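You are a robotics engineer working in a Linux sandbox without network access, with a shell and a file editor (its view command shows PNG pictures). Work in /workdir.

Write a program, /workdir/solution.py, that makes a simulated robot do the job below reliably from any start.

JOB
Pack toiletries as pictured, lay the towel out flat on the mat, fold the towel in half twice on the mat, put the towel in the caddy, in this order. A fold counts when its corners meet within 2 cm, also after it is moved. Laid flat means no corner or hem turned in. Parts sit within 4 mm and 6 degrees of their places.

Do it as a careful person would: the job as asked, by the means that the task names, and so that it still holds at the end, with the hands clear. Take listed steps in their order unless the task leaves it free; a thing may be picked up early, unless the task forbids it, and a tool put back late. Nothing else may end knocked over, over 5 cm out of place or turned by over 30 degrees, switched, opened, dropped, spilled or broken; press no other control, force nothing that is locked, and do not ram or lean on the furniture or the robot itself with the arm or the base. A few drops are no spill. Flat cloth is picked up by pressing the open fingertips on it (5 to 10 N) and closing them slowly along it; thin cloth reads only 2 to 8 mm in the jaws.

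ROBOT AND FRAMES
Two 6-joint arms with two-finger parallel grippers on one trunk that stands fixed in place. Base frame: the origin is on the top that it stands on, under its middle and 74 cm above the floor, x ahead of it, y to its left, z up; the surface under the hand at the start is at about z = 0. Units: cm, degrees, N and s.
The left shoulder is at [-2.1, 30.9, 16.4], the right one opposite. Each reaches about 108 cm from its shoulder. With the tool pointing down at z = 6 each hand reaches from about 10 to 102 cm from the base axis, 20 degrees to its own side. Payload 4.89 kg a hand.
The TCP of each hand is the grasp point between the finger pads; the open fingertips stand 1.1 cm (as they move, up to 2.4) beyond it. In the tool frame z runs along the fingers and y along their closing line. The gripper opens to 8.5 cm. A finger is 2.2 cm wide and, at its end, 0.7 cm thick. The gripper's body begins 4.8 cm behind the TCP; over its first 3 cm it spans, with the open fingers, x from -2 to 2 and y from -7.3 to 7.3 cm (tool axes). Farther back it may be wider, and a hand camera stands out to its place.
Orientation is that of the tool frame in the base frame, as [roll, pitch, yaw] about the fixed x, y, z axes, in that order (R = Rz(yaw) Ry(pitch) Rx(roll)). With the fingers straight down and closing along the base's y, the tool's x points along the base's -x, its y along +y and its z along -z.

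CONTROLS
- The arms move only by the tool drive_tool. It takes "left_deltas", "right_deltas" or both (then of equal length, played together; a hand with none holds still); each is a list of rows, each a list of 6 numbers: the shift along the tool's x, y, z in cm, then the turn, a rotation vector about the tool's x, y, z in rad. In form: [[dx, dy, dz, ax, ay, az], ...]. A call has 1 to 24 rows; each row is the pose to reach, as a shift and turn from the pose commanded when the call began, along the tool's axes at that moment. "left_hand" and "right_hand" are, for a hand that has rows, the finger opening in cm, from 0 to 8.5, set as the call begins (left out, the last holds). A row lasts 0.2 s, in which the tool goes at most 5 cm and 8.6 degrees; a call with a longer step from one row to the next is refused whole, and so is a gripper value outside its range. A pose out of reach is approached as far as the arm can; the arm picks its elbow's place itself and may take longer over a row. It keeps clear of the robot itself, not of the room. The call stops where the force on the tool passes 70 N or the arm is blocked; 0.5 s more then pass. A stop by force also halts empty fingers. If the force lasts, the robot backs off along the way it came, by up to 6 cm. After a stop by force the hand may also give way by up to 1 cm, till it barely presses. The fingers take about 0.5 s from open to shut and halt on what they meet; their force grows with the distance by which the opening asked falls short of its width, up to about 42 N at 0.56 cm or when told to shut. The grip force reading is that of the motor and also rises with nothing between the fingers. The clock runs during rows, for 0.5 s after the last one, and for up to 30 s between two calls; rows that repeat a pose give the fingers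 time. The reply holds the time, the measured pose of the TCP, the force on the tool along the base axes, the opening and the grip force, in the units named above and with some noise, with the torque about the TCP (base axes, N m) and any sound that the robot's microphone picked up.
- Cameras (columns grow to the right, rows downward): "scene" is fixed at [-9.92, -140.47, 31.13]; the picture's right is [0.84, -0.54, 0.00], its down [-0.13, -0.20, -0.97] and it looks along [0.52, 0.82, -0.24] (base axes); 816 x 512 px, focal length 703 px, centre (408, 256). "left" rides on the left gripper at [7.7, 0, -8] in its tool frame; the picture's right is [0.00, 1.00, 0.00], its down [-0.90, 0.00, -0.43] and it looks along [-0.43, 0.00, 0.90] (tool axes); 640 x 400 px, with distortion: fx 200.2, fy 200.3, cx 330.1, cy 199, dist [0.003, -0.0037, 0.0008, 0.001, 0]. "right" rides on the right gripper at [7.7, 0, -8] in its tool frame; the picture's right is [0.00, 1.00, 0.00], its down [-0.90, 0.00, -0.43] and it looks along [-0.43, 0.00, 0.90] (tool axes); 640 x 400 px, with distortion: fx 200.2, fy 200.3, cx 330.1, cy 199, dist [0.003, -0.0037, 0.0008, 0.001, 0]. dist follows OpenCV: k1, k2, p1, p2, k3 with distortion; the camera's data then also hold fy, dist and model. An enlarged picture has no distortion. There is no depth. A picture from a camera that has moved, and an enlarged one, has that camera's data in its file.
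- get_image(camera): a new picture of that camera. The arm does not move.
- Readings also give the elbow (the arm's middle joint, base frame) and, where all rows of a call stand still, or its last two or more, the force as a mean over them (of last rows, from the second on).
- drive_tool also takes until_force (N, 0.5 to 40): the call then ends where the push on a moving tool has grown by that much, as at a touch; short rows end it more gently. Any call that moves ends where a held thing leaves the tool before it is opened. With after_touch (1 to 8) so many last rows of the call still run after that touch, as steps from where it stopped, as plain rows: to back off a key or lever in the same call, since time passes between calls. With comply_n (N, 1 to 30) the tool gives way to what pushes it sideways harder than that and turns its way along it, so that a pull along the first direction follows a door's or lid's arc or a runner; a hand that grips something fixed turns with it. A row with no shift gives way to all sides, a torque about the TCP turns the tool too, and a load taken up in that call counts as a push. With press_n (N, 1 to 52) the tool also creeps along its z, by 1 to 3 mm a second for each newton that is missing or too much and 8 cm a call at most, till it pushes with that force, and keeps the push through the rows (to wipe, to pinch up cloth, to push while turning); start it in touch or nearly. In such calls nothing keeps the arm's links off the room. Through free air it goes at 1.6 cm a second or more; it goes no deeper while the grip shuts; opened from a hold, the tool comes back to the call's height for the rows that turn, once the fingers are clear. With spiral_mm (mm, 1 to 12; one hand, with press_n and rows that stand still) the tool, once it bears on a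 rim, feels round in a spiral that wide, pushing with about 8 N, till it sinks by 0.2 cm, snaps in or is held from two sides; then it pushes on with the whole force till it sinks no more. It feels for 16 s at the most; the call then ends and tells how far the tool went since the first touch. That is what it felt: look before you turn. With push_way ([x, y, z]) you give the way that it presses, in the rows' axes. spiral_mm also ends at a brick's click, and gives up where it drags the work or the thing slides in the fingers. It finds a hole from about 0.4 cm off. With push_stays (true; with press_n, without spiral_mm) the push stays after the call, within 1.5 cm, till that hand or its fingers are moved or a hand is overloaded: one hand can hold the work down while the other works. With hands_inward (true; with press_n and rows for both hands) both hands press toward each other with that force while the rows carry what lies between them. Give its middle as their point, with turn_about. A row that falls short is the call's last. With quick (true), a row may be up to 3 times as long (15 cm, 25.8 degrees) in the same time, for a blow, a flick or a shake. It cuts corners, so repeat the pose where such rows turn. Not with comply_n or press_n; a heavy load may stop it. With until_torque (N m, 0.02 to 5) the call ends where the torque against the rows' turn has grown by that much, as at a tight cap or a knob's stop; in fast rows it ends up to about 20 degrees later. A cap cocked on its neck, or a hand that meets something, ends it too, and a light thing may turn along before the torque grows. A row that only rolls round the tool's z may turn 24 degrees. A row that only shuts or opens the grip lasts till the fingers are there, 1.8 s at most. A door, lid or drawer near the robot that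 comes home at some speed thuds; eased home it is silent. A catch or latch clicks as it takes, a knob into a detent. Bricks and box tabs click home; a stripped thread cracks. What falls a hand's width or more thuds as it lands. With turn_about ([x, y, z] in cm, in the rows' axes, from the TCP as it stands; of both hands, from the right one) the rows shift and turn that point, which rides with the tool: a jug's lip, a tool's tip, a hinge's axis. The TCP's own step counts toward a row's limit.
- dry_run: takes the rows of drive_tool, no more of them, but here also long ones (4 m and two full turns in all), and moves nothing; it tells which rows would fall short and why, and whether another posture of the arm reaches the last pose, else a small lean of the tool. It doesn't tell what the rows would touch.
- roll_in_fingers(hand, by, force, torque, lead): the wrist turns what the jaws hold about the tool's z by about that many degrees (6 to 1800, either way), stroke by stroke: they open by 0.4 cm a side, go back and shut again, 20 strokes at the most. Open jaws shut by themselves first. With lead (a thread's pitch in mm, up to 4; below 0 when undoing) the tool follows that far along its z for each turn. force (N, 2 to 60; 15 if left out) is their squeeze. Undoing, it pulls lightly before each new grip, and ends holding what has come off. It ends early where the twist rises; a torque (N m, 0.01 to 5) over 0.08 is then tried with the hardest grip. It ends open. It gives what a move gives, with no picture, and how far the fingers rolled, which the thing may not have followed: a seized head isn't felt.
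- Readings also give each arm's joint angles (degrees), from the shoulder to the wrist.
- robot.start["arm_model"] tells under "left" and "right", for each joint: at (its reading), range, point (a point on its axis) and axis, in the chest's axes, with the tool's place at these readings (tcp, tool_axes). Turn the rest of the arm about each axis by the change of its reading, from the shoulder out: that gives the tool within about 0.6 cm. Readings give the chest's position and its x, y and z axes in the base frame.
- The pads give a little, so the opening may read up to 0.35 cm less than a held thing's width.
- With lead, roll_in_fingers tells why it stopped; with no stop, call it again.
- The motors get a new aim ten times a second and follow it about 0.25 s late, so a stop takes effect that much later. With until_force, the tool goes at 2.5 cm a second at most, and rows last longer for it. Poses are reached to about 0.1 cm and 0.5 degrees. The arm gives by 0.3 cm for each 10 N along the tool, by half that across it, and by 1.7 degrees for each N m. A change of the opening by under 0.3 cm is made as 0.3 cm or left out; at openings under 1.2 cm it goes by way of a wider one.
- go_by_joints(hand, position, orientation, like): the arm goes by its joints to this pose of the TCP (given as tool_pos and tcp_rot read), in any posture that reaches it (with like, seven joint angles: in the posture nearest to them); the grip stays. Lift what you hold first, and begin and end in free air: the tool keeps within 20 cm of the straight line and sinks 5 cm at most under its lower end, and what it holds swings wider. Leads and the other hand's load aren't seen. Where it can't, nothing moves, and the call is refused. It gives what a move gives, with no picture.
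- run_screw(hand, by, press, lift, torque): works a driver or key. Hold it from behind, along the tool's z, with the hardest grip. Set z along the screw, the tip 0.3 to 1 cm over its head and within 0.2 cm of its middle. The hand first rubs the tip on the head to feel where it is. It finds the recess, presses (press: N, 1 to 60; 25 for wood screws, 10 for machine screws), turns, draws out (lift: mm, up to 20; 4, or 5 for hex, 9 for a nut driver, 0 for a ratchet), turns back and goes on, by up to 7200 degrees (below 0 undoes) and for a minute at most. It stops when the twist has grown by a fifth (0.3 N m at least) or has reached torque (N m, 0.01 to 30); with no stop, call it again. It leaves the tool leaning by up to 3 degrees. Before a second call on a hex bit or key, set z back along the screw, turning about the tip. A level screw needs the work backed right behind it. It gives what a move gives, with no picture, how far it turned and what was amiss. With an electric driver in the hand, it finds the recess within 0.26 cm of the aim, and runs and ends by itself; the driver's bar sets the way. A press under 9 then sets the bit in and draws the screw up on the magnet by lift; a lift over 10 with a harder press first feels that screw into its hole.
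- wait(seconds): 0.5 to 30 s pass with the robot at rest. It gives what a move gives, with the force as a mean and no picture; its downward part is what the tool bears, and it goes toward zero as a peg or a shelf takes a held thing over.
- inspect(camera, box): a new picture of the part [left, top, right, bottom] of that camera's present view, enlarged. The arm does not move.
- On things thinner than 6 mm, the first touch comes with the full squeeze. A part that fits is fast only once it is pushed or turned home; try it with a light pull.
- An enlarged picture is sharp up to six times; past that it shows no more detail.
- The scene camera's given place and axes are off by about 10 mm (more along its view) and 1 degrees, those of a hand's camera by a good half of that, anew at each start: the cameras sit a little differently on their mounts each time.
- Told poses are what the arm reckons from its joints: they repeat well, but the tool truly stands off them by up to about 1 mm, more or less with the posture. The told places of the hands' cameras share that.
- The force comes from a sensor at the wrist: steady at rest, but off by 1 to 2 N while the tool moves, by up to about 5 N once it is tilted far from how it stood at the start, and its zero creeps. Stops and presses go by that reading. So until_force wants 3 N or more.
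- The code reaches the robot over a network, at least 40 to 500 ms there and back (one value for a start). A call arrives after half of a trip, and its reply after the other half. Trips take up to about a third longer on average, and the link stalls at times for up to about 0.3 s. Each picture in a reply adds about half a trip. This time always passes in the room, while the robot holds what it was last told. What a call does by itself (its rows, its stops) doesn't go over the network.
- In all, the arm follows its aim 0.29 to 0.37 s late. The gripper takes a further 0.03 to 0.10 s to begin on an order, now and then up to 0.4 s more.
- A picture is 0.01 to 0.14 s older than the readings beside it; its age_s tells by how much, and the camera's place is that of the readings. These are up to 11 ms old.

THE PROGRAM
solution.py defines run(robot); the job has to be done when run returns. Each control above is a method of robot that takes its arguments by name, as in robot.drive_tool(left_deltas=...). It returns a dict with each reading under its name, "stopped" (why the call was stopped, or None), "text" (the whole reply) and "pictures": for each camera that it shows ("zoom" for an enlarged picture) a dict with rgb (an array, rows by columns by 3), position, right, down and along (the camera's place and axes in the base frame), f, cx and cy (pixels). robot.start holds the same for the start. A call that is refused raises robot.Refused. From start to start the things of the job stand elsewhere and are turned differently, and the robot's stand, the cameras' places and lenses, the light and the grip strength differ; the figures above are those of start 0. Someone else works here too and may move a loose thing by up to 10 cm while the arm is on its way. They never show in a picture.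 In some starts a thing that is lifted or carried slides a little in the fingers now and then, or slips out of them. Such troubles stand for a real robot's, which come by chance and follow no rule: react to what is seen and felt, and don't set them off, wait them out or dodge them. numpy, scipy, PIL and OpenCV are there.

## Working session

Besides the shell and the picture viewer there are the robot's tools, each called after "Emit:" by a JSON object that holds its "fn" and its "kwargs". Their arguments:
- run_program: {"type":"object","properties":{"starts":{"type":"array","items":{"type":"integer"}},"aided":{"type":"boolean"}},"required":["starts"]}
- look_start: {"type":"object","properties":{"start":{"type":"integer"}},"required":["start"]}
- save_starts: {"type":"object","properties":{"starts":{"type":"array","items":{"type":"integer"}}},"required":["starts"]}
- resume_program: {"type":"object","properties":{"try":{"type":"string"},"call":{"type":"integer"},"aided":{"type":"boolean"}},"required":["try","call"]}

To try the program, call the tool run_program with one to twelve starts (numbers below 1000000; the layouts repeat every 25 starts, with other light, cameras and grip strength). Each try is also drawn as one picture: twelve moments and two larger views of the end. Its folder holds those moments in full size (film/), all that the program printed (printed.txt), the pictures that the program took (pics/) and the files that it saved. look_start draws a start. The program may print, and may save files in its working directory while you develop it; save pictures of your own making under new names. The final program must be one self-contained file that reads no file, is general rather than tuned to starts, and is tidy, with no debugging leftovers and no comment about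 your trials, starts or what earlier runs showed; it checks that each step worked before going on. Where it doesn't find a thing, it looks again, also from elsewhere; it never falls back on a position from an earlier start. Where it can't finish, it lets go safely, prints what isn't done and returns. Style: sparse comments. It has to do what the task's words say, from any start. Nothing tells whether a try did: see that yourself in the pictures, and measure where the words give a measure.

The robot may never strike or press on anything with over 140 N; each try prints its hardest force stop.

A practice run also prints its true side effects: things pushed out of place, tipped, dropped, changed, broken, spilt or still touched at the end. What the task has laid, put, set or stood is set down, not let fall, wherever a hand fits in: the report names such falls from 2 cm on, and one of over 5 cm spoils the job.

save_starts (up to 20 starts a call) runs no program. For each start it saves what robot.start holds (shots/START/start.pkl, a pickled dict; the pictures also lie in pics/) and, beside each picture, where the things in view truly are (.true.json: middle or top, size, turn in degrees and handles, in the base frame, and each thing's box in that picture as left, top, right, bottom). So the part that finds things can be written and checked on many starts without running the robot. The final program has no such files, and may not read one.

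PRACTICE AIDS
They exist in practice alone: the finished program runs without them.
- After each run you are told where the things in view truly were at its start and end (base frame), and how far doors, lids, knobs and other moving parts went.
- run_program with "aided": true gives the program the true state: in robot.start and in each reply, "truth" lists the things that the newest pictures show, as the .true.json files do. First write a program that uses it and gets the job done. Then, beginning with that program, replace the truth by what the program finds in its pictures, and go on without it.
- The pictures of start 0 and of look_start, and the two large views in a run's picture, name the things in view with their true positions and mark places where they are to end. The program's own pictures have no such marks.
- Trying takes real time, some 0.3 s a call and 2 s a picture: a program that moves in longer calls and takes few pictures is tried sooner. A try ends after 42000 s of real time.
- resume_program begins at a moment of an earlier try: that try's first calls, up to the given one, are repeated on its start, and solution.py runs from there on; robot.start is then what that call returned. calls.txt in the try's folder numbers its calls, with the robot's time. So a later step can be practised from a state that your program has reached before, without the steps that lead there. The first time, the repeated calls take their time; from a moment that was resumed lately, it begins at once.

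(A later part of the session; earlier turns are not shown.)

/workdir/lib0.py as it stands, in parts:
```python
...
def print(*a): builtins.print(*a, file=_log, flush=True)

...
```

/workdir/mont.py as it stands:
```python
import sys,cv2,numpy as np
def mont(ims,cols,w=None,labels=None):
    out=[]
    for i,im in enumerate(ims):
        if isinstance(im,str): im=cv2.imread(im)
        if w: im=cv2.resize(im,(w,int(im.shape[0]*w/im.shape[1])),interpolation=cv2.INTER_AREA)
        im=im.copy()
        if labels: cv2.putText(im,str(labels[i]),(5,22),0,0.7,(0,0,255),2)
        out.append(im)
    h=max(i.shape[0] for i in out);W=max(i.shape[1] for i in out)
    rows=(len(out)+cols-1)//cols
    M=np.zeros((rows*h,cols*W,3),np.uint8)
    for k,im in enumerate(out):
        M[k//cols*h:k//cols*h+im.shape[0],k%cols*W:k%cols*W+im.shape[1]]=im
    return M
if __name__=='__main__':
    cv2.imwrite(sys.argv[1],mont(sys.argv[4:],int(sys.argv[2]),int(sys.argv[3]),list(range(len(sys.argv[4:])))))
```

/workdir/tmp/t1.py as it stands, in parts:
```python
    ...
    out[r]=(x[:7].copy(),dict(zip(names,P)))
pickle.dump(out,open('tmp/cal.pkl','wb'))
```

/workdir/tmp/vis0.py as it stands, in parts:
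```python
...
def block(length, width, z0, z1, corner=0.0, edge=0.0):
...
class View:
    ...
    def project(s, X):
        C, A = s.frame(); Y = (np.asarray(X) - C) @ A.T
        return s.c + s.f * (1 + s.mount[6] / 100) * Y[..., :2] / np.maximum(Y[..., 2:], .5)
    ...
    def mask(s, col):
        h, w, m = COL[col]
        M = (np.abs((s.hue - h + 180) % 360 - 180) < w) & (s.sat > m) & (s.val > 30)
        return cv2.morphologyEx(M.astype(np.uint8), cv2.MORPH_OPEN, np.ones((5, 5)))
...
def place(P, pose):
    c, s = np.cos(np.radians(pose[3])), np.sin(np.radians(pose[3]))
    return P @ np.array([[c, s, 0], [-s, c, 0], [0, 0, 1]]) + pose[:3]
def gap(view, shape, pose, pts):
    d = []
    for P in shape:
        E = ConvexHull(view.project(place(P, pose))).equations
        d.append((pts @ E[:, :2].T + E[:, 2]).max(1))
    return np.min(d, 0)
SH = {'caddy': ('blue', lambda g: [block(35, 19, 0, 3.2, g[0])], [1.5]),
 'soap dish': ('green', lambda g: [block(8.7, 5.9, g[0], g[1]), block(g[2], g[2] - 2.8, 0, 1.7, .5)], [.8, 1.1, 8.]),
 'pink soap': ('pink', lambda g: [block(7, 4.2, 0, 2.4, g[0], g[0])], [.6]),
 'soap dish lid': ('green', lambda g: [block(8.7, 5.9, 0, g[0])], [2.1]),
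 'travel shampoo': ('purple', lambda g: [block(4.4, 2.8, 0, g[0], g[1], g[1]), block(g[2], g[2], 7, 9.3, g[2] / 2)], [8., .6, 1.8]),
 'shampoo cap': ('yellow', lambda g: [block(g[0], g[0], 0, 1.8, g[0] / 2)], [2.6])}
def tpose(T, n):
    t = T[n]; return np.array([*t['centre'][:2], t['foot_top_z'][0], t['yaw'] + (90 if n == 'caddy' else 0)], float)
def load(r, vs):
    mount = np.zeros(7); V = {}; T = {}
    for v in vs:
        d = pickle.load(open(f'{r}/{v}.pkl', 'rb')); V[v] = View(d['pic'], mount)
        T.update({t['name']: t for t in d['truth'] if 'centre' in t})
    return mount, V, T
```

View /workdir/tmp/m.png

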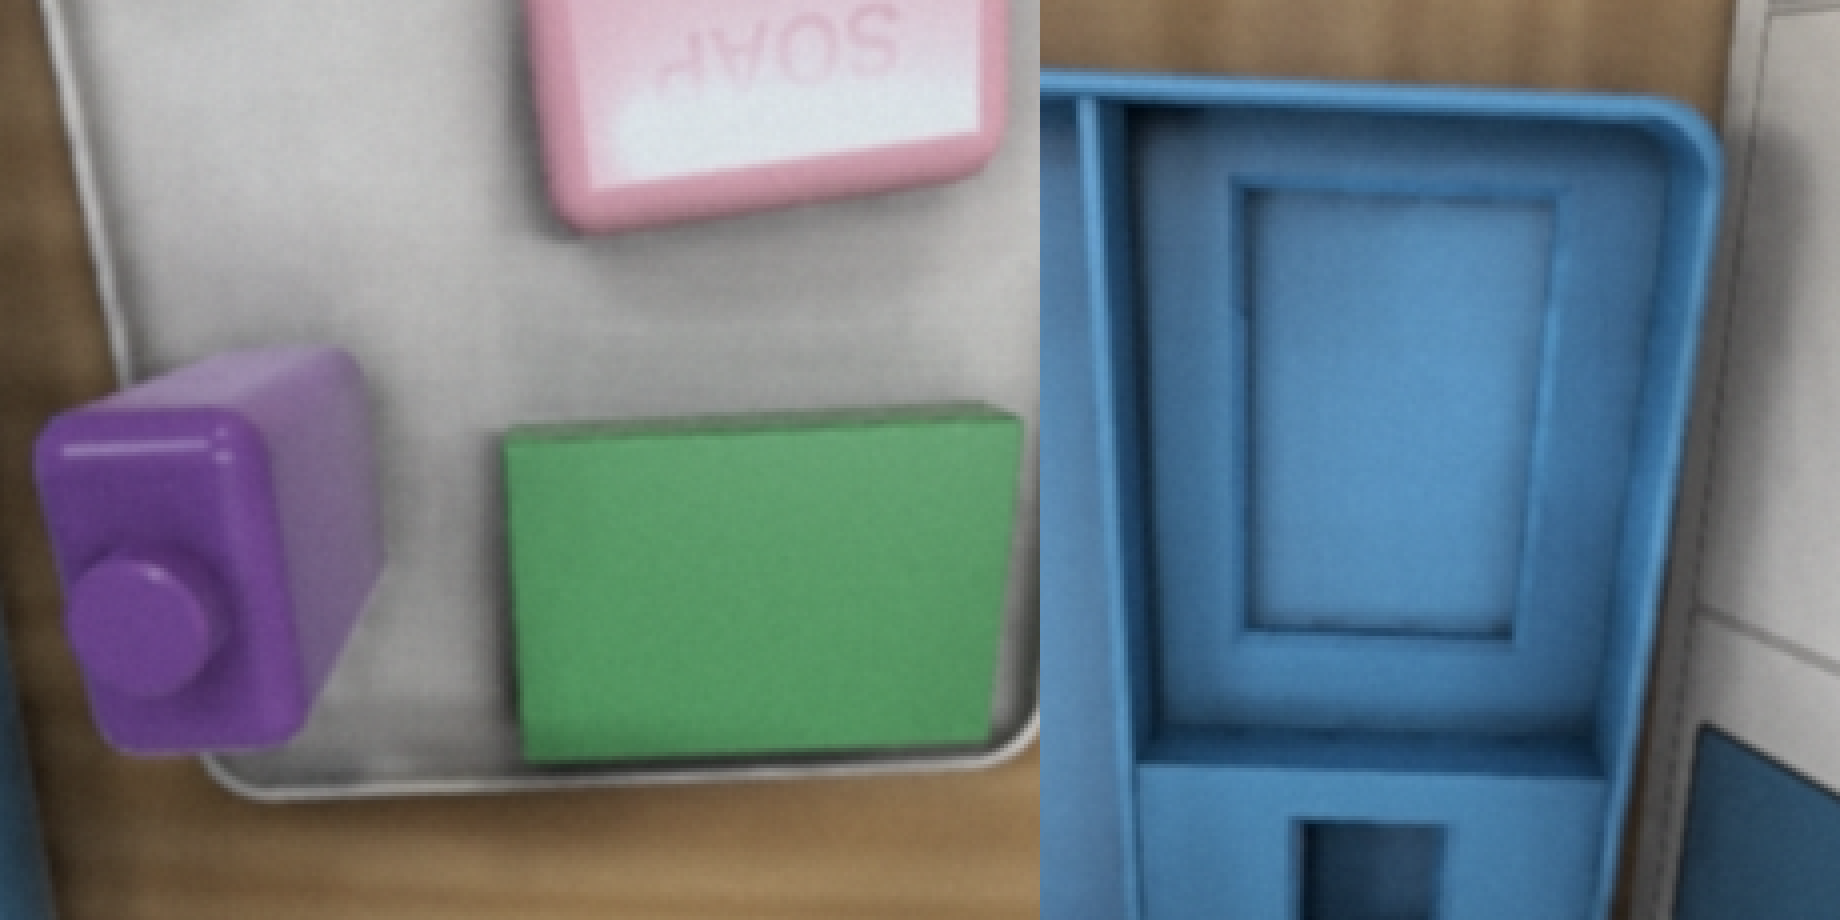

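```bash
cd /workdir && cat >> tmp/vis0.py <<'E'
from scipy.ndimage import map_coordinates, gaussian_filter1d
OPP = dict(blue=(-1, 0, 1), green=(-.6, 1, -.4), pink=(.55, -1, .45), purple=(.3, -1, .7), yellow=(.3, .7, -1))
COL = dict(blue=(151, 24, .2), green=(-146, 24, .15), pink=(24, 24, .1), purple=(61, 20, .2), yellow=(-82, 14, .45))
def outline(s, col, at):
    M = s.mask(col)
    cs, _ = cv2.findContours(M, cv2.RETR_EXTERNAL, cv2.CHAIN_APPROX_NONE)
    uv = s.project(at) * 2
    cs = [c for c in cs if cv2.pointPolygonTest(c, tuple(map(float, uv)), True) > -4]
    if not cs: return None
    c = max(cs, key=len)[:, 0]
    bad = (s.val < 70) & (s.sat < .2)
    bad[:, :] &= np.arange(bad.shape[0])[:, None] > 2 * (s.c[1] + s.f * .17)
    if col != 'purple': bad |= s.mask('purple') > 0
    bad[[0, -1]] = True; bad[:, [0, -1]] = True
    bad = cv2.dilate(bad.astype(np.uint8), np.ones((19, 19)))
    ok = bad[c[:, 1], c[:, 0]] == 0
    p = (gaussian_filter1d(c.astype(float), 2, axis=0, mode='wrap') - .5) / 2
    t = gaussian_filter1d(p, 5, axis=0, order=1, mode='wrap'); n = t[:, ::-1] * [-1, 1]; n /= np.linalg.norm(n, axis=1, keepdims=True) + 1e-9
    k = np.flatnonzero(ok); k = k[::max(1, len(k) // 120)]; p, n = p[k], n[k]
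    ch = cv2.GaussianBlur(((s.rgb / 255.) ** GAM @ OPP[col]).astype(np.float32), (0, 0), 1.0)
    d = np.arange(-4, 4.1, .25); q = p[:, None] + d[:, None] * n[:, None]
    prof = map_coordinates(ch, [q[..., 1], q[..., 0]], order=1, mode='nearest')
    g = -gaussian_filter1d(prof, 2, axis=1, order=1, mode='nearest')
    w = np.maximum(g - .6 * g.max(1, keepdims=True), 0) + 1e-12
    return p + n * ((w @ d) / w.sum(1))[:, None] + OFF
View.outline = outline
import os
GAM=float(os.environ.get('GAM',1)); OFF=float(os.environ.get('OFF',.5))
E
(GAM=1 python3 tmp/t1.py > tmp/a.txt & GAM=2.2 python3 tmp/t1.py > tmp/b.txt; wait); cat tmp/a.txt; echo; cat tmp/b.txt
```

```text
runs/017_start0 mount [-0.14  0.01  0.56  0.37  0.91 -0.27  0.35] med 0.28
  dpose [ 0.13  0.02 -0.49  0.15 -0.03  0.09  0.12 -0.01  0.03  0.11 -0.09  0.12 -0.01 -0.07  0.2   0.07  0.    2.  ]
  grow [-1.99 -0.85 -0.36 -0.77 -0.8  -0.62] G [1.27 0.95 0.62 8.   0.75 1.99 8.2  0.6  1.8  2.53]
runs/017_start10 mount [ 0.31 -0.21  0.71  0.04 -0.36 -0.67  0.4 ] med 0.23
  dpose [ 0.    0.02 -0.37  0.05 -0.06 -0.46 -0.03 -0.01 -0.43 -0.04 -0.08 -0.36 -0.09 -0.01 -0.21 -0.03  0.07 -0.55]
  grow [-1.96 -0.76 -0.37 -0.92 -0.52 -0.57] G [1.3  0.8  0.92 8.   0.77 1.98 8.06 0.64 1.42 2.49]
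runs/017_start113 mount [ 0.05  0.26 -0.23  0.44  0.3   0.12  0.29] med 0.26
  dpose [ 0.12  0.   -0.3   0.1  -0.03  0.05  0.02 -0.02  0.01  0.01 -0.    0.1   0.    0.04  0.46  0.09  0.02  2.98]
  grow [-2.27 -0.89 -0.41 -0.74 -0.64 -0.73] G [1.03 0.65 0.9  7.96 0.78 1.93 8.12 0.63 1.11 2.51]
runs/017_start19 mount [ 0.15 -0.77  0.02 -0.4  -0.02  0.09  1.08] med 0.28
  dpose [ 0.04 -0.02  0.05  0.05 -0.16 -0.04 -0.   -0.13 -0.03 -0.05 -0.17 -0.13 -0.07 -0.02 -0.    0.11 -0.06 -0.96]
  grow [-2.88 -1.18 -0.6  -2.71 -0.99 -1.22] G [0.92 0.6  0.95 7.86 0.81 2.39 8.12 0.61 1.44 2.56]
runs/017_start2 mount [ 0.09 -0.28 -0.16 -0.07  0.1  -0.71  0.36] med 0.27
  dpose [ 0.05  0.18  0.04  0.04  0.03 -0.04 -0.03  0.01 -0.14 -0.05  0.02 -0.14 -0.1   0.05  0.23  0.    0.09 -0.63]
  grow [-2.59 -0.97 -0.55 -0.75 -0.61 -1.02] G [1.32 0.9  0.69 8.01 0.79 1.89 8.08 0.62 1.31 2.56]
runs/017_start23 mount [-0.06  0.03 -0.69 -0.19  0.39  0.18  0.62] med 0.21
  dpose [-0.04  0.11  0.27 -0.02 -0.06  0.2  -0.12 -0.05  0.07 -0.16 -0.02  0.2  -0.13  0.05  0.15 -0.03  0.02  1.68]
  grow [-2.61 -0.74 -0.61 -0.9  -0.64 -1.2 ] G [0.97 0.87 0.75 7.96 0.76 1.95 8.07 0.62 1.02 2.6 ]
runs/017_start6 mount [-0.19  0.33  0.61 -0.09 -0.07  0.57 -0.29] med 0.21
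  dpose [ 0.19 -0.27 -0.51  0.1  -0.08 -0.51  0.09 -0.11 -0.51  0.13 -0.03 -0.4   0.06 -0.06  0.2   0.06 -0.05 -0.6 ]
  grow [-1.69 -0.67 -0.31 -0.53 -0.48 -0.76] G [0.83 0.95 0.66 7.98 0.77 1.95 8.19 0.61 0.62 2.55]
runs/017_start7 mount [-0.41 -0.46 -0.17 -0.93 -0.17  0.35  0.96] med 0.26
  dpose [ 0.14  0.07 -0.08  0.17 -0.01  0.35  0.08  0.    0.29  0.12 -0.06  0.21  0.04 -0.01  0.51  0.2   0.02 -4.51]
  grow [-2.68 -1.03 -0.6  -0.83 -0.62 -1.07] G [0.9  0.97 0.64 7.99 0.74 1.96 8.14 0.64 1.58 2.62]

runs/017_start0 mount [-0.16 -0.02  0.64  0.33  0.87 -0.29  0.64] med 0.31
  dpose [ 0.16  0.03 -0.54  0.16 -0.05  0.2   0.11 -0.03 -0.12  0.07 -0.11  0.1  -0.04 -0.06 -0.08  0.05  0.02  3.15]
  grow [-3.1  -1.34 -1.1  -1.08 -0.68 -0.42] G [0.94 0.96 0.47 7.84 0.74 1.96 8.1  0.62 1.63 2.46]
runs/017_start10 mount [ 0.35 -0.24  0.87 -0.01 -0.28 -0.68  0.11] med 0.33
  dpose [-0.    0.03 -0.46  0.04 -0.03 -0.37 -0.04  0.01 -0.52 -0.03 -0.06 -0.32 -0.09 -0.01 -0.43 -0.06  0.1  -0.  ]
  grow [-2.77 -0.91 -1.05 -0.94 -0.3  -0.44] G [0.94 0.66 0.78 7.91 0.81 1.83 7.92 0.65 1.15 2.45]
runs/017_start113 mount [ 0.06  0.23 -0.16  0.38  0.34  0.04  0.53] med 0.31
  dpose [ 0.1   0.03 -0.39  0.11 -0.02 -0.01  0.02 -0.02 -0.11  0.02 -0.01  0.03  0.    0.04  0.11  0.06  0.04  2.11]
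  grow [-3.21 -1.11 -1.06 -0.96 -0.54 -0.87] G [1.23 0.54 0.83 7.85 0.82 1.8  7.95 0.62 0.81 2.5 ]
runs/017_start19 mount [ 0.16 -0.75  0.03 -0.5  -0.01  0.05  1.25] med 0.33
  dpose [ 0.02 -0.04 -0.03  0.05 -0.12 -0.05 -0.02 -0.1  -0.12 -0.1  -0.13 -0.11 -0.07  0.   -0.13  0.09 -0.02 -0.14]
  grow [-3.48 -1.27 -1.24 -2.32 -0.78 -1.31] G [0.81 0.6  0.94 7.84 0.79 2.18 8.07 0.62 1.36 2.55]
runs/017_start2 mount [ 0.13 -0.26 -0.12 -0.14  0.16 -0.7   0.09] med 0.32
  dpose [ 0.03  0.15  0.08  0.01  0.08 -0.01 -0.03  0.05 -0.08 -0.03  0.04 -0.08 -0.08  0.06 -0.01 -0.02  0.1   0.01]
  grow [-2.5  -0.86 -0.98 -0.96 -0.32 -0.37] G [1.3  0.82 0.65 7.97 0.8  1.92 8.03 0.65 1.14 2.41]
runs/017_start23 mount [-0.07  0.03 -0.61 -0.28  0.36  0.18  0.79] med 0.31
  dpose [-0.05  0.12  0.26 -0.03 -0.05  0.19 -0.13 -0.05 -0.12 -0.17 -0.01  0.23 -0.15  0.06 -0.12 -0.05  0.04  2.08]
  grow [-3.48 -0.82 -1.27 -1.06 -0.66 -1.77] G [0.86 0.71 0.75 7.88 0.78 1.86 7.94 0.59 1.01 2.64]
runs/017_start6 mount [-0.29  0.28  0.77 -0.17 -0.25  0.6   0.35] med 0.38
  dpose [ 0.11 -0.09 -0.36  0.14 -0.13 -0.33  0.07 -0.18 -0.43  0.04 -0.08 -0.34 -0.01 -0.03 -0.11  0.08 -0.05 -0.17]
  grow [-2.73 -0.71 -1.07 -0.97 -0.52 -0.78] G [1.03 0.71 0.67 7.78 0.82 1.86 8.05 0.64 1.14 2.48]
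runs/017_start7 mount [-0.43 -0.45 -0.16 -1.02 -0.18  0.35  1.39] med 0.34
  dpose [ 0.13  0.08 -0.11  0.17 -0.02  0.4   0.08 -0.01  0.29  0.1  -0.08  0.22  0.01  0.01  0.16  0.18  0.03 -3.5 ]
  grow [-3.56 -1.36 -1.47 -1.19 -0.77 -1.67] G [0.84 0.59 0.94 7.94 0.68 1.97 8.08 0.61 1.15 2.65]
```

```bash
cd /workdir && cat > tmp/t2.py <<'E'
import sys; sys.path.insert(0,'tmp')
from vis0 import *
from scipy.sparse import lil_matrix
SH = {'caddy': ('blue', lambda g: [np.vstack([block(35-g[0], 19-g[0], g[1], g[1], g[2]), block(35-g[3],19-g[3],0,0,g[2])])], [.1,3.1,1.3,.3]),
 'soap dish': ('green', lambda g: [block(8.7-g[3], 5.9-g[3], g[0], g[1]), block(g[2], g[2] - 2.8, 1, 1.65, .5)], [.7, 1.0, 8.,0]),
 'pink soap': ('pink', lambda g: [block(7-g[1], 4.2-g[1], g[2], g[3], g[0], g[0])], [.7,0,0,2.4]),
 'soap dish lid': ('green', lambda g: [block(8.7-g[1], 5.9-g[1], g[2], g[0])], [2.1,0,0]),
 'travel shampoo': ('purple', lambda g: [block(4.4-g[3], 2.8-g[3], g[4], g[0], g[1], g[1]), block(g[2], g[2], 7, 9.3, g[2] / 2)], [8.1, .6, 1.7,0,0]),
 'shampoo cap': ('yellow', lambda g: [block(g[0], g[0], g[1], g[2], g[0] / 2)], [2.5,0,1.8])}
names=list(SH); G0=np.concatenate([SH[n][2] for n in names]); gi=np.cumsum([0]+[len(SH[n][2]) for n in names])
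cal=pickle.load(open('tmp/cal.pkl','rb')); D=[]; x0=[]
for r in sorted(cal):
    mount,V,T=load(r,['v0','v1','v2','v3','v4']); S=[]
    for v,view in V.items():
        for n,(col,_,_) in SH.items():
            if v=='v3' and n!='caddy': continue
            at=np.array(T[n]['centre'])+([12,4,0] if n=='caddy' else [0,0,3.4] if 'travel' in n else 0)
            o=view.outline(col,at)
            if o is not None and len(o)>20: S.append((v,n,o))
        view.hue=view.sat=view.val=None
    D.append((r,mount,V,S,np.array([tpose(T,n) for n in names]))); x0.append(np.r_[cal[r][0][:6],np.zeros(18)])
X=np.array(x0); g=np.zeros(len(G0)+3)
def res1(d,x,g,sep=False):
    r,mount,V,S,P0=d; mount[:6]=x[:6]; mount[6]=g[-1]*FS; P=P0.copy(); P[:,[0,1,3]]+=x[6:].reshape(6,3); G=G0+g[:-3]
    sh={n:SH[n][1](G[gi[i]:gi[i+1]]) for i,n in enumerate(names)}
    R=[gap(V[v],sh[n],P[names.index(n)],o+g[-3:-1]*FO) for v,n,o in S]
    return R if sep else np.concatenate(R)
FS=float(os.environ.get('FS',1)); FO=float(os.environ.get('FO',1))
for it in range(6):
    n=len(g); H=np.eye(n)*4; b=g*4; keep=[]
    for d,x in zip(D,X):
        r0=res1(d,x,g); w=1/(1+(r0/(1.5 if it<2 else .5))**2)
        A=np.array([(res1(d,x+e*1e-3,g)-r0)/1e-3 for e in np.eye(24)]).T; B=np.array([(res1(d,x,g+e*1e-3)-r0)/1e-3 for e in np.eye(n)]).T
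        Hi=np.linalg.inv(A.T*w@A+np.eye(24)*.1); AB=A.T*w@B; ar=A.T*w@r0+.1*x
        H+=B.T*w@B-AB.T@Hi@AB; b=b+B.T*w@r0-AB.T@Hi@ar; keep.append((Hi,AB,ar,np.median(abs(r0))))
    dg=-np.linalg.solve(H,b); g+=dg
    for x,(Hi,AB,ar,_) in zip(X,keep): x-=Hi@(ar+AB@dg)
print(np.array([k[3] for k in keep]))
for i,n in enumerate(names): print(n,(G0+g[:-3])[gi[i]:gi[i+1]])
print('off,f',g[-3:]); 
out={}
for d,x in zip(D,X):
    print(x[:6],x[6:]); P=d[4].copy(); P[:,[0,1,3]]+=x[6:].reshape(6,3); out[d[0]]=(np.r_[x[:6],g[-1]*FS],dict(zip(names,P)))
pickle.dump(out,open(f'tmp/cal{int(FS)}.pkl','wb'))
E
export OMP_NUM_THREADS=1; time (FS=1 FO=1 python3 tmp/t2.py > tmp/a.txt & FS=0 FO=0 python3 tmp/t2.py > tmp/b.txt; wait); cat tmp/a.txt; echo; cat tmp/b.txt
```

```text
[0.21 0.18 0.16 0.24 0.22 0.17 0.21 0.26]
caddy [-0.07  2.75  1.19  0.3 ]
soap dish [0.51 0.76 7.57 0.1 ]
pink soap [ 0.74  0.04 -0.24  2.12]
soap dish lid [ 1.7   0.07 -0.18]
travel shampoo [ 7.89  0.58  1.03  0.08 -0.26]
shampoo cap [2.54 0.67 1.28]
off,f [-0.9  -0.53 -0.02]
[-0.05 -0.15  0.73  0.6   0.9  -0.1 ] [ 0.06 -0.03 -0.43  0.11 -0.02  0.18  0.08  0.03  0.15  0.12 -0.03  0.28  0.04 -0.07  0.62  0.03 -0.02  1.15]
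[ 0.4  -0.29  0.86  0.14 -0.36 -0.72] [-0.05  0.   -0.5   0.01  0.01 -0.51 -0.01  0.05 -0.53  0.03 -0.03 -0.44 -0.04 -0.02 -0.18 -0.06  0.08 -0.44]
[ 0.15  0.2  -0.14  0.53  0.34  0.11] [ 0.04 -0.04 -0.32  0.06  0.02 -0.02  0.04  0.04 -0.02  0.07  0.05  0.05  0.06  0.03  0.49  0.05  0.03  0.02]
[ 0.32 -0.75  0.22 -0.46  0.13 -0.09] [-0.02 -0.07 -0.34 -0.02  0.01 -0.28 -0.04  0.01 -0.3  -0.03  0.   -0.28 -0.05 -0.   -0.22 -0.05 -0.02 -0.36]
[ 0.21 -0.37 -0.09  0.1   0.13 -0.57] [-0.03  0.08  0.16 -0.04  0.08  0.05 -0.04  0.08  0.03 -0.01  0.09 -0.02 -0.04  0.06  0.42 -0.04  0.07  0.11]
[ 0.08  0.04 -0.57 -0.2   0.51 -0.03] [-0.11  0.07 -0.01 -0.05  0.05 -0.05 -0.06  0.04 -0.24 -0.03  0.04 -0.09 -0.05  0.02  0.05 -0.06  0.05 -0.11]
[-0.2   0.24  0.79 -0.03 -0.27  0.6 ] [ 0.09 -0.13 -0.4   0.11 -0.11 -0.41  0.08 -0.12 -0.39  0.1  -0.03 -0.35  0.06 -0.06  0.42  0.06 -0.07  0.47]
[-0.26 -0.47  0.05 -0.96 -0.03  0.2 ] [ 0.07  0.04 -0.46  0.13  0.12  0.25  0.09  0.11  0.13  0.2   0.01  0.07  0.09 -0.02  0.43  0.11  0.04  0.45]

[0.21 0.18 0.17 0.24 0.22 0.17 0.21 0.27]
caddy [-0.03  2.78  1.19  0.33]
soap dish [0.55 0.77 7.6  0.1 ]
pink soap [ 0.74  0.05 -0.2   2.14]
soap dish lid [ 1.72  0.08 -0.16]
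travel shampoo [ 7.9   0.58  1.04  0.08 -0.22]
shampoo cap [2.54 0.71 1.31]
off,f [0. 0. 0.]
[-0.09 -0.15  0.75  0.53  0.98 -0.11] [ 0.06 -0.02 -0.4   0.12 -0.03  0.19  0.09  0.02  0.13  0.11 -0.04  0.26  0.03 -0.07  0.66  0.04 -0.02  1.08]
[ 0.35 -0.3   0.88  0.08 -0.3  -0.71] [-0.06  0.01 -0.49  0.02 -0.01 -0.49 -0.01  0.03 -0.5   0.02 -0.03 -0.44 -0.06 -0.01 -0.13 -0.06  0.08 -0.46]
[ 0.1   0.19 -0.12  0.47  0.4   0.13] [ 0.04 -0.04 -0.28  0.07  0.01  0.    0.04  0.03  0.    0.06  0.04  0.07  0.05  0.04  0.51  0.06  0.02 -0.03]
[ 0.27 -0.77  0.24 -0.5   0.19 -0.08] [-0.03 -0.06 -0.32 -0.   -0.01 -0.28 -0.03 -0.01 -0.3  -0.03 -0.01 -0.24 -0.05 -0.01 -0.2  -0.03 -0.02 -0.13]
[ 0.16 -0.39 -0.07  0.04  0.2  -0.54] [-0.03  0.09  0.19 -0.03  0.06  0.08 -0.04  0.07  0.06 -0.03  0.09  0.01 -0.05  0.06  0.45 -0.03  0.06  0.05]
[ 0.03  0.02 -0.55 -0.25  0.57  0.01] [-0.11  0.07  0.03 -0.04  0.03 -0.03 -0.06  0.03 -0.2  -0.05  0.03 -0.03 -0.06  0.03  0.08 -0.06  0.04 -0.01]
[-0.25  0.22  0.82 -0.09 -0.21  0.63] [ 0.09 -0.12 -0.35  0.11 -0.13 -0.39  0.08 -0.14 -0.36  0.08 -0.04 -0.32  0.05 -0.05  0.5   0.07 -0.08  0.31]
[-0.31 -0.5   0.06 -1.01  0.04  0.23] [ 0.07  0.05 -0.4   0.14  0.1   0.3   0.09  0.1   0.14  0.19  0.    0.09  0.09 -0.02  0.47  0.12  0.03  0.09]
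real	0m23.988s
user	0m42.182s
sys	0m0.793s
```

```bash
cd /workdir && cat > tmp/t3.py <<'E'
import sys; sys.path.insert(0,'tmp'); sys.path.insert(0,'.')
from vis0 import *
from mont import mont
cal=pickle.load(open('tmp/cal0.pkl','rb'))
xs=np.arange(6,18.5,.025); ys=np.arange(-10,10,.025); XX,YY=np.meshgrid(xs,ys)
acc={}
for r,(m,P) in cal.items():
    mount,V,T=load(r,['v0','v2','v3','v4']); mount[:]=m
    for v,view in V.items():
        for z in (.8,2.4):
            uv=view.project(place(np.stack([XX,YY,XX*0+z-.32],-1),P['caddy']))-.5
            acc.setdefault((z,v),[]).append(cv2.remap(view.rgb,uv[...,0].astype('f'),uv[...,1].astype('f'),cv2.INTER_CUBIC))
ims=[];lab=[]
for k in sorted(acc):
    im=np.mean(acc[k],0); g=np.log(im[...,2]+5)
    from scipy.signal import find_peaks
    def pk(p,ax):
        d=gaussian_filter1d(p,1,order=1); i,_=find_peaks(abs(d),height=.006); return ' '.join(f"{ax[j]:.2f}{'+' if d[j]>0 else '-'}" for j in i)
    band=abs(YY[:,0]-(3.4 if k[0]<1 else -5.7))<1
    print(k,'x:',pk(g[band].mean(0),xs)); print('          y:',pk(g[:,abs(xs-12.6)<.8].mean(1),ys))
    ims.append(im[::-1,:,::-1].astype(np.uint8)); lab.append(k)
cv2.imwrite('tmp/m.jpg',mont(ims,4,400,lab))
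E
python3 tmp/t3.py
```

```text
(0.8, 'v0') x: 7.63- 7.90+ 8.80+ 9.15- 10.15+ 15.15- 15.43+ 15.80- 17.33-
          y: -9.55- -9.15- -7.72+ -4.35+ -3.12- -2.67- -2.22+ -1.75+ -0.20- 0.03+ 0.45+ 7.58- 8.33- 8.50- 8.98+ 9.33- 9.58-
(0.8, 'v2') x: 7.73+ 8.05- 8.15- 8.55- 9.38+ 9.50+ 9.95- 10.58+ 14.83- 15.20- 15.40+ 15.68- 17.20- 17.45+ 17.75+ 17.95+ 18.40-
          y: -9.80- -9.60+ -9.37+ -9.07+ -7.62+ -7.27+ -5.10+ -3.85- -3.10- -3.00- -2.35+ -1.97+ -1.80+ -1.70+ -1.55+ -0.20- 0.10+ 0.63+ 8.20+ 8.48- 8.85- 9.08- 9.30- 9.65- 9.95+
(0.8, 'v3') x: 7.35+ 7.65- 8.05- 8.33+ 9.48+ 9.83- 10.05- 10.35+ 15.08- 15.28- 15.43+ 15.65- 17.00- 17.20- 17.33+ 17.58+ 17.85+ 18.20-
          y: -9.77- -9.32- -8.27- -8.07- -7.87- -7.67+ -7.32+ -7.22+ -7.12+ -4.95- -4.45+ -3.15- -2.67- -2.45- -2.27+ -1.95+ -0.47- -0.20- -0.05+ 0.23+ 7.78- 7.98+ 8.30- 8.73- 8.93- 9.08- 9.23+ 9.43+ 9.80-
(0.8, 'v4') x: 7.25- 7.85- 8.08- 8.28+ 8.43+ 9.15+ 9.40+ 9.83- 10.03- 10.40+ 15.03- 15.25- 15.40+ 15.63- 16.95- 17.28+ 17.55- 17.75- 18.13-
          y: -9.92- -9.50- -8.00- -7.60+ -4.75+ -3.52- -2.72- -2.57- -2.30+ -1.92+ -0.17- 0.03+ 0.35+ 7.58- 8.15- 8.63+ 8.95- 9.60- 9.93+
(2.4, 'v0') x: 6.88- 7.33+ 7.48+ 8.03+ 11.38- 12.95- 13.35+ 14.28+ 15.53- 16.83- 16.95- 17.28- 17.40- 17.98- 18.08-
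          y: -9.97+ -9.72- -9.45+ -8.45- -8.05- -7.02- -6.67+ -6.15+ -3.50+ -2.35- -1.87- -1.80- -1.47+ -1.02+ 0.43- 0.63+ 1.05+ 7.78- 8.15- 8.63- 8.90- 9.15+ 9.48- 9.73-
(2.4, 'v2') x: 7.70+ 7.80+ 8.08- 8.28+ 11.28- 13.70+ 14.20+ 15.40- 15.78- 16.90- 17.18- 17.80-
          y: -9.87+ -9.55+ -8.57- -8.10- -7.92+ -7.67+ -7.22- -6.30- -6.02+ -5.62+ -3.62+ -2.50- -1.87- -1.75- -1.40- -1.07+ -0.45+ 1.00- 1.28+ 1.78+ 8.70- 8.93+ 9.18- 9.53- 9.60- 9.75-
(2.4, 'v3') x: 7.70+ 7.95- 8.10+ 8.38+ 11.05- 11.35- 11.53+ 11.60+ 11.68+ 12.73+ 12.88+ 12.98+ 14.00+ 14.20+ 17.00- 17.20- 17.40+ 17.78- 18.08+
          y: -9.85- -9.50+ -9.07+ -8.47- -8.07- -7.07- -6.97- -6.72- -6.52+ -6.12+ -4.02- -3.55+ -2.37- -1.90- -1.70- -1.52+ -1.20+ 0.38- 0.55+ 0.78+ 7.75- 7.93+ 8.65- 8.83- 8.95- 9.10+ 9.30+ 9.60- 9.85+
(2.4, 'v4') x: 7.73+ 7.95- 8.10+ 11.03- 11.28- 11.80+ 14.15+ 17.15- 17.30+ 17.70- 18.03+
          y: -9.87- -9.50+ -8.45- -8.05- -7.72- -6.62- -6.22+ -3.57+ -2.40- -1.55- -1.25+ -0.90+ 0.75- 0.98+ 1.25+ 8.00- 8.58- 9.05+ 9.33- 9.93-
```

View /workdir/tmp/m.jpg

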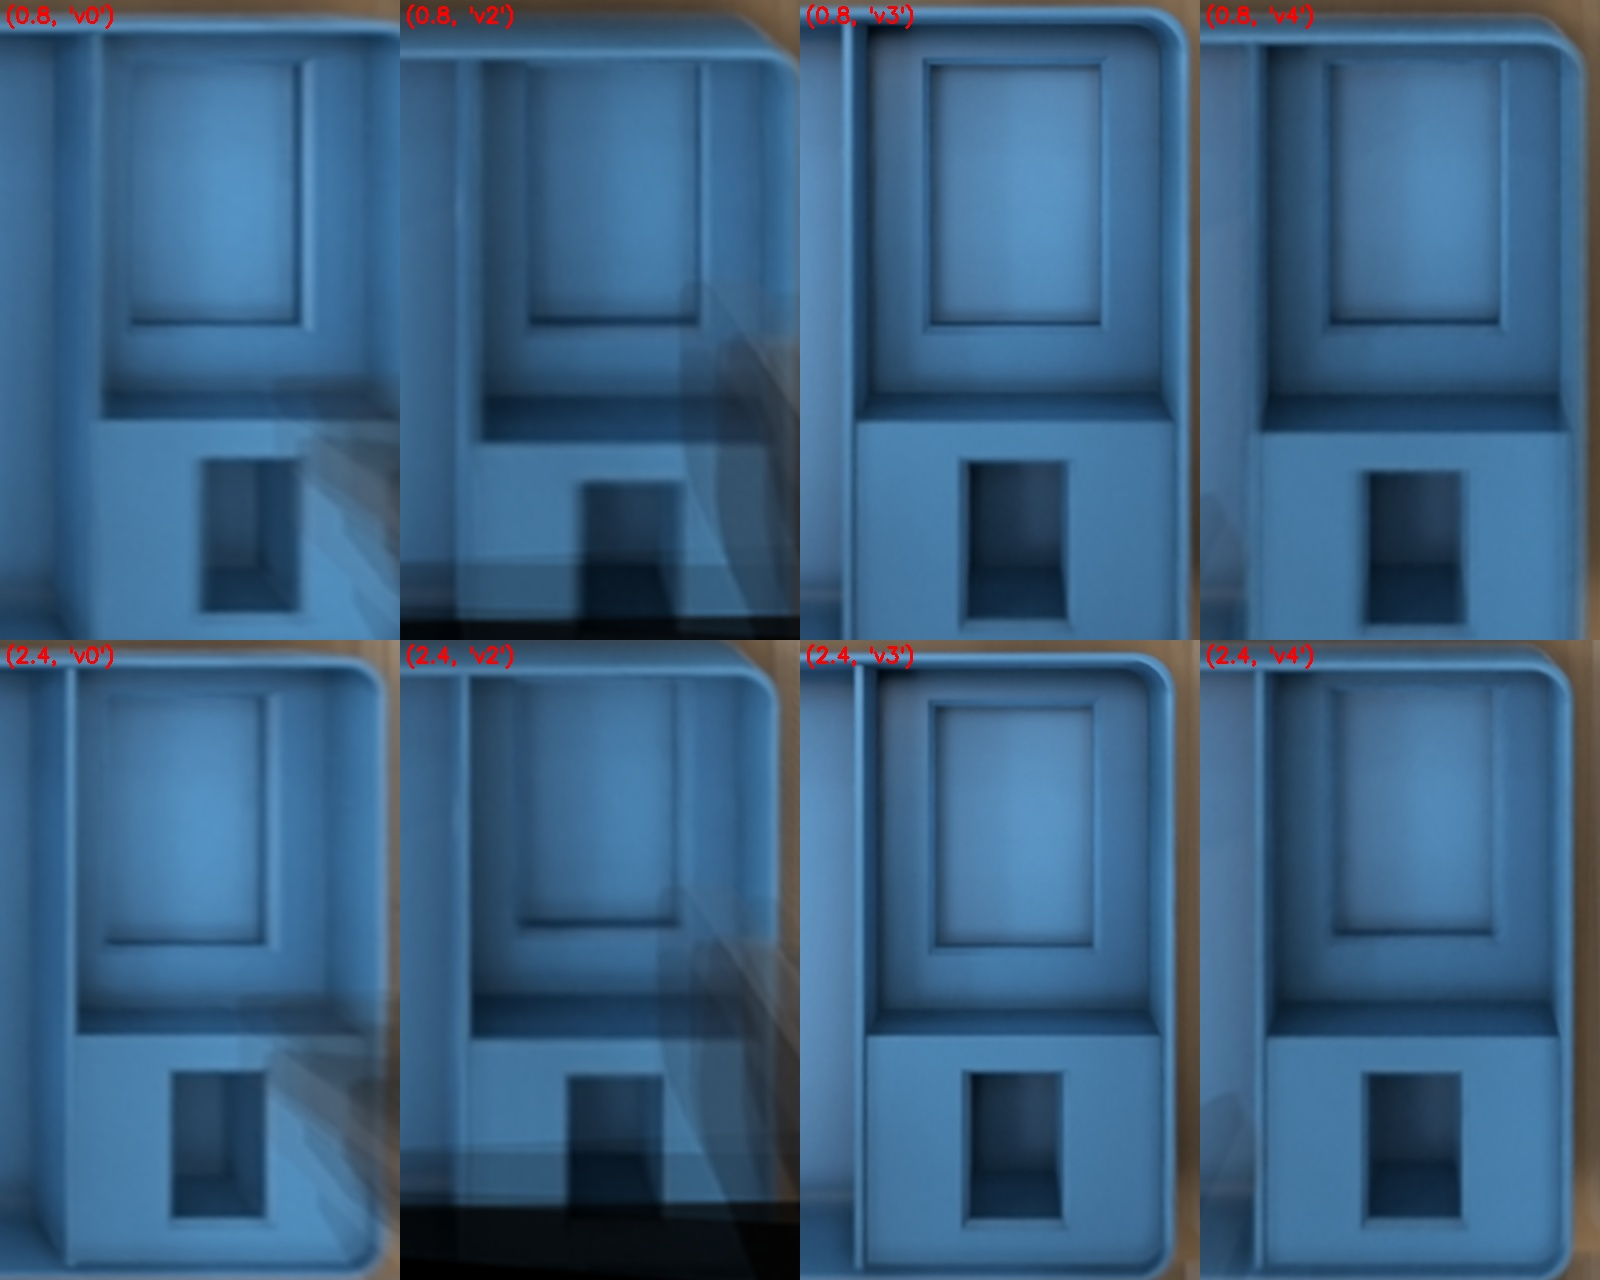

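```bash
cd /workdir
ls runs/015_start4 runs/016_start4 | head -40; python3 mont.py tmp/m.jpg 3 640 runs/017_start0/film/$(ls runs/017_start0/film | sed -n 8p) runs/017_start19/film/$(ls runs/017_start19/film | sed -n 6p) runs/017_start2/film/$(ls runs/017_start2/film | sed -n 8p) $(ls runs/013_start4/w*over*.png | head -3)
```

```text
runs/015_start4:
calls.txt
film
film.png
log.txt
pics
printed.txt
solution.py
w01_down.pkl
w01_down.png
w02_open.pkl
w02_open.png
w03_rel.pkl
w03_rel.png
w04_down.pkl
w04_down.png
w05_open.pkl
w05_open.png
w06_rel.pkl
w06_rel.png

runs/016_start4:
calls.txt
film
film.png
log.txt
pics
printed.txt
solution.py
```

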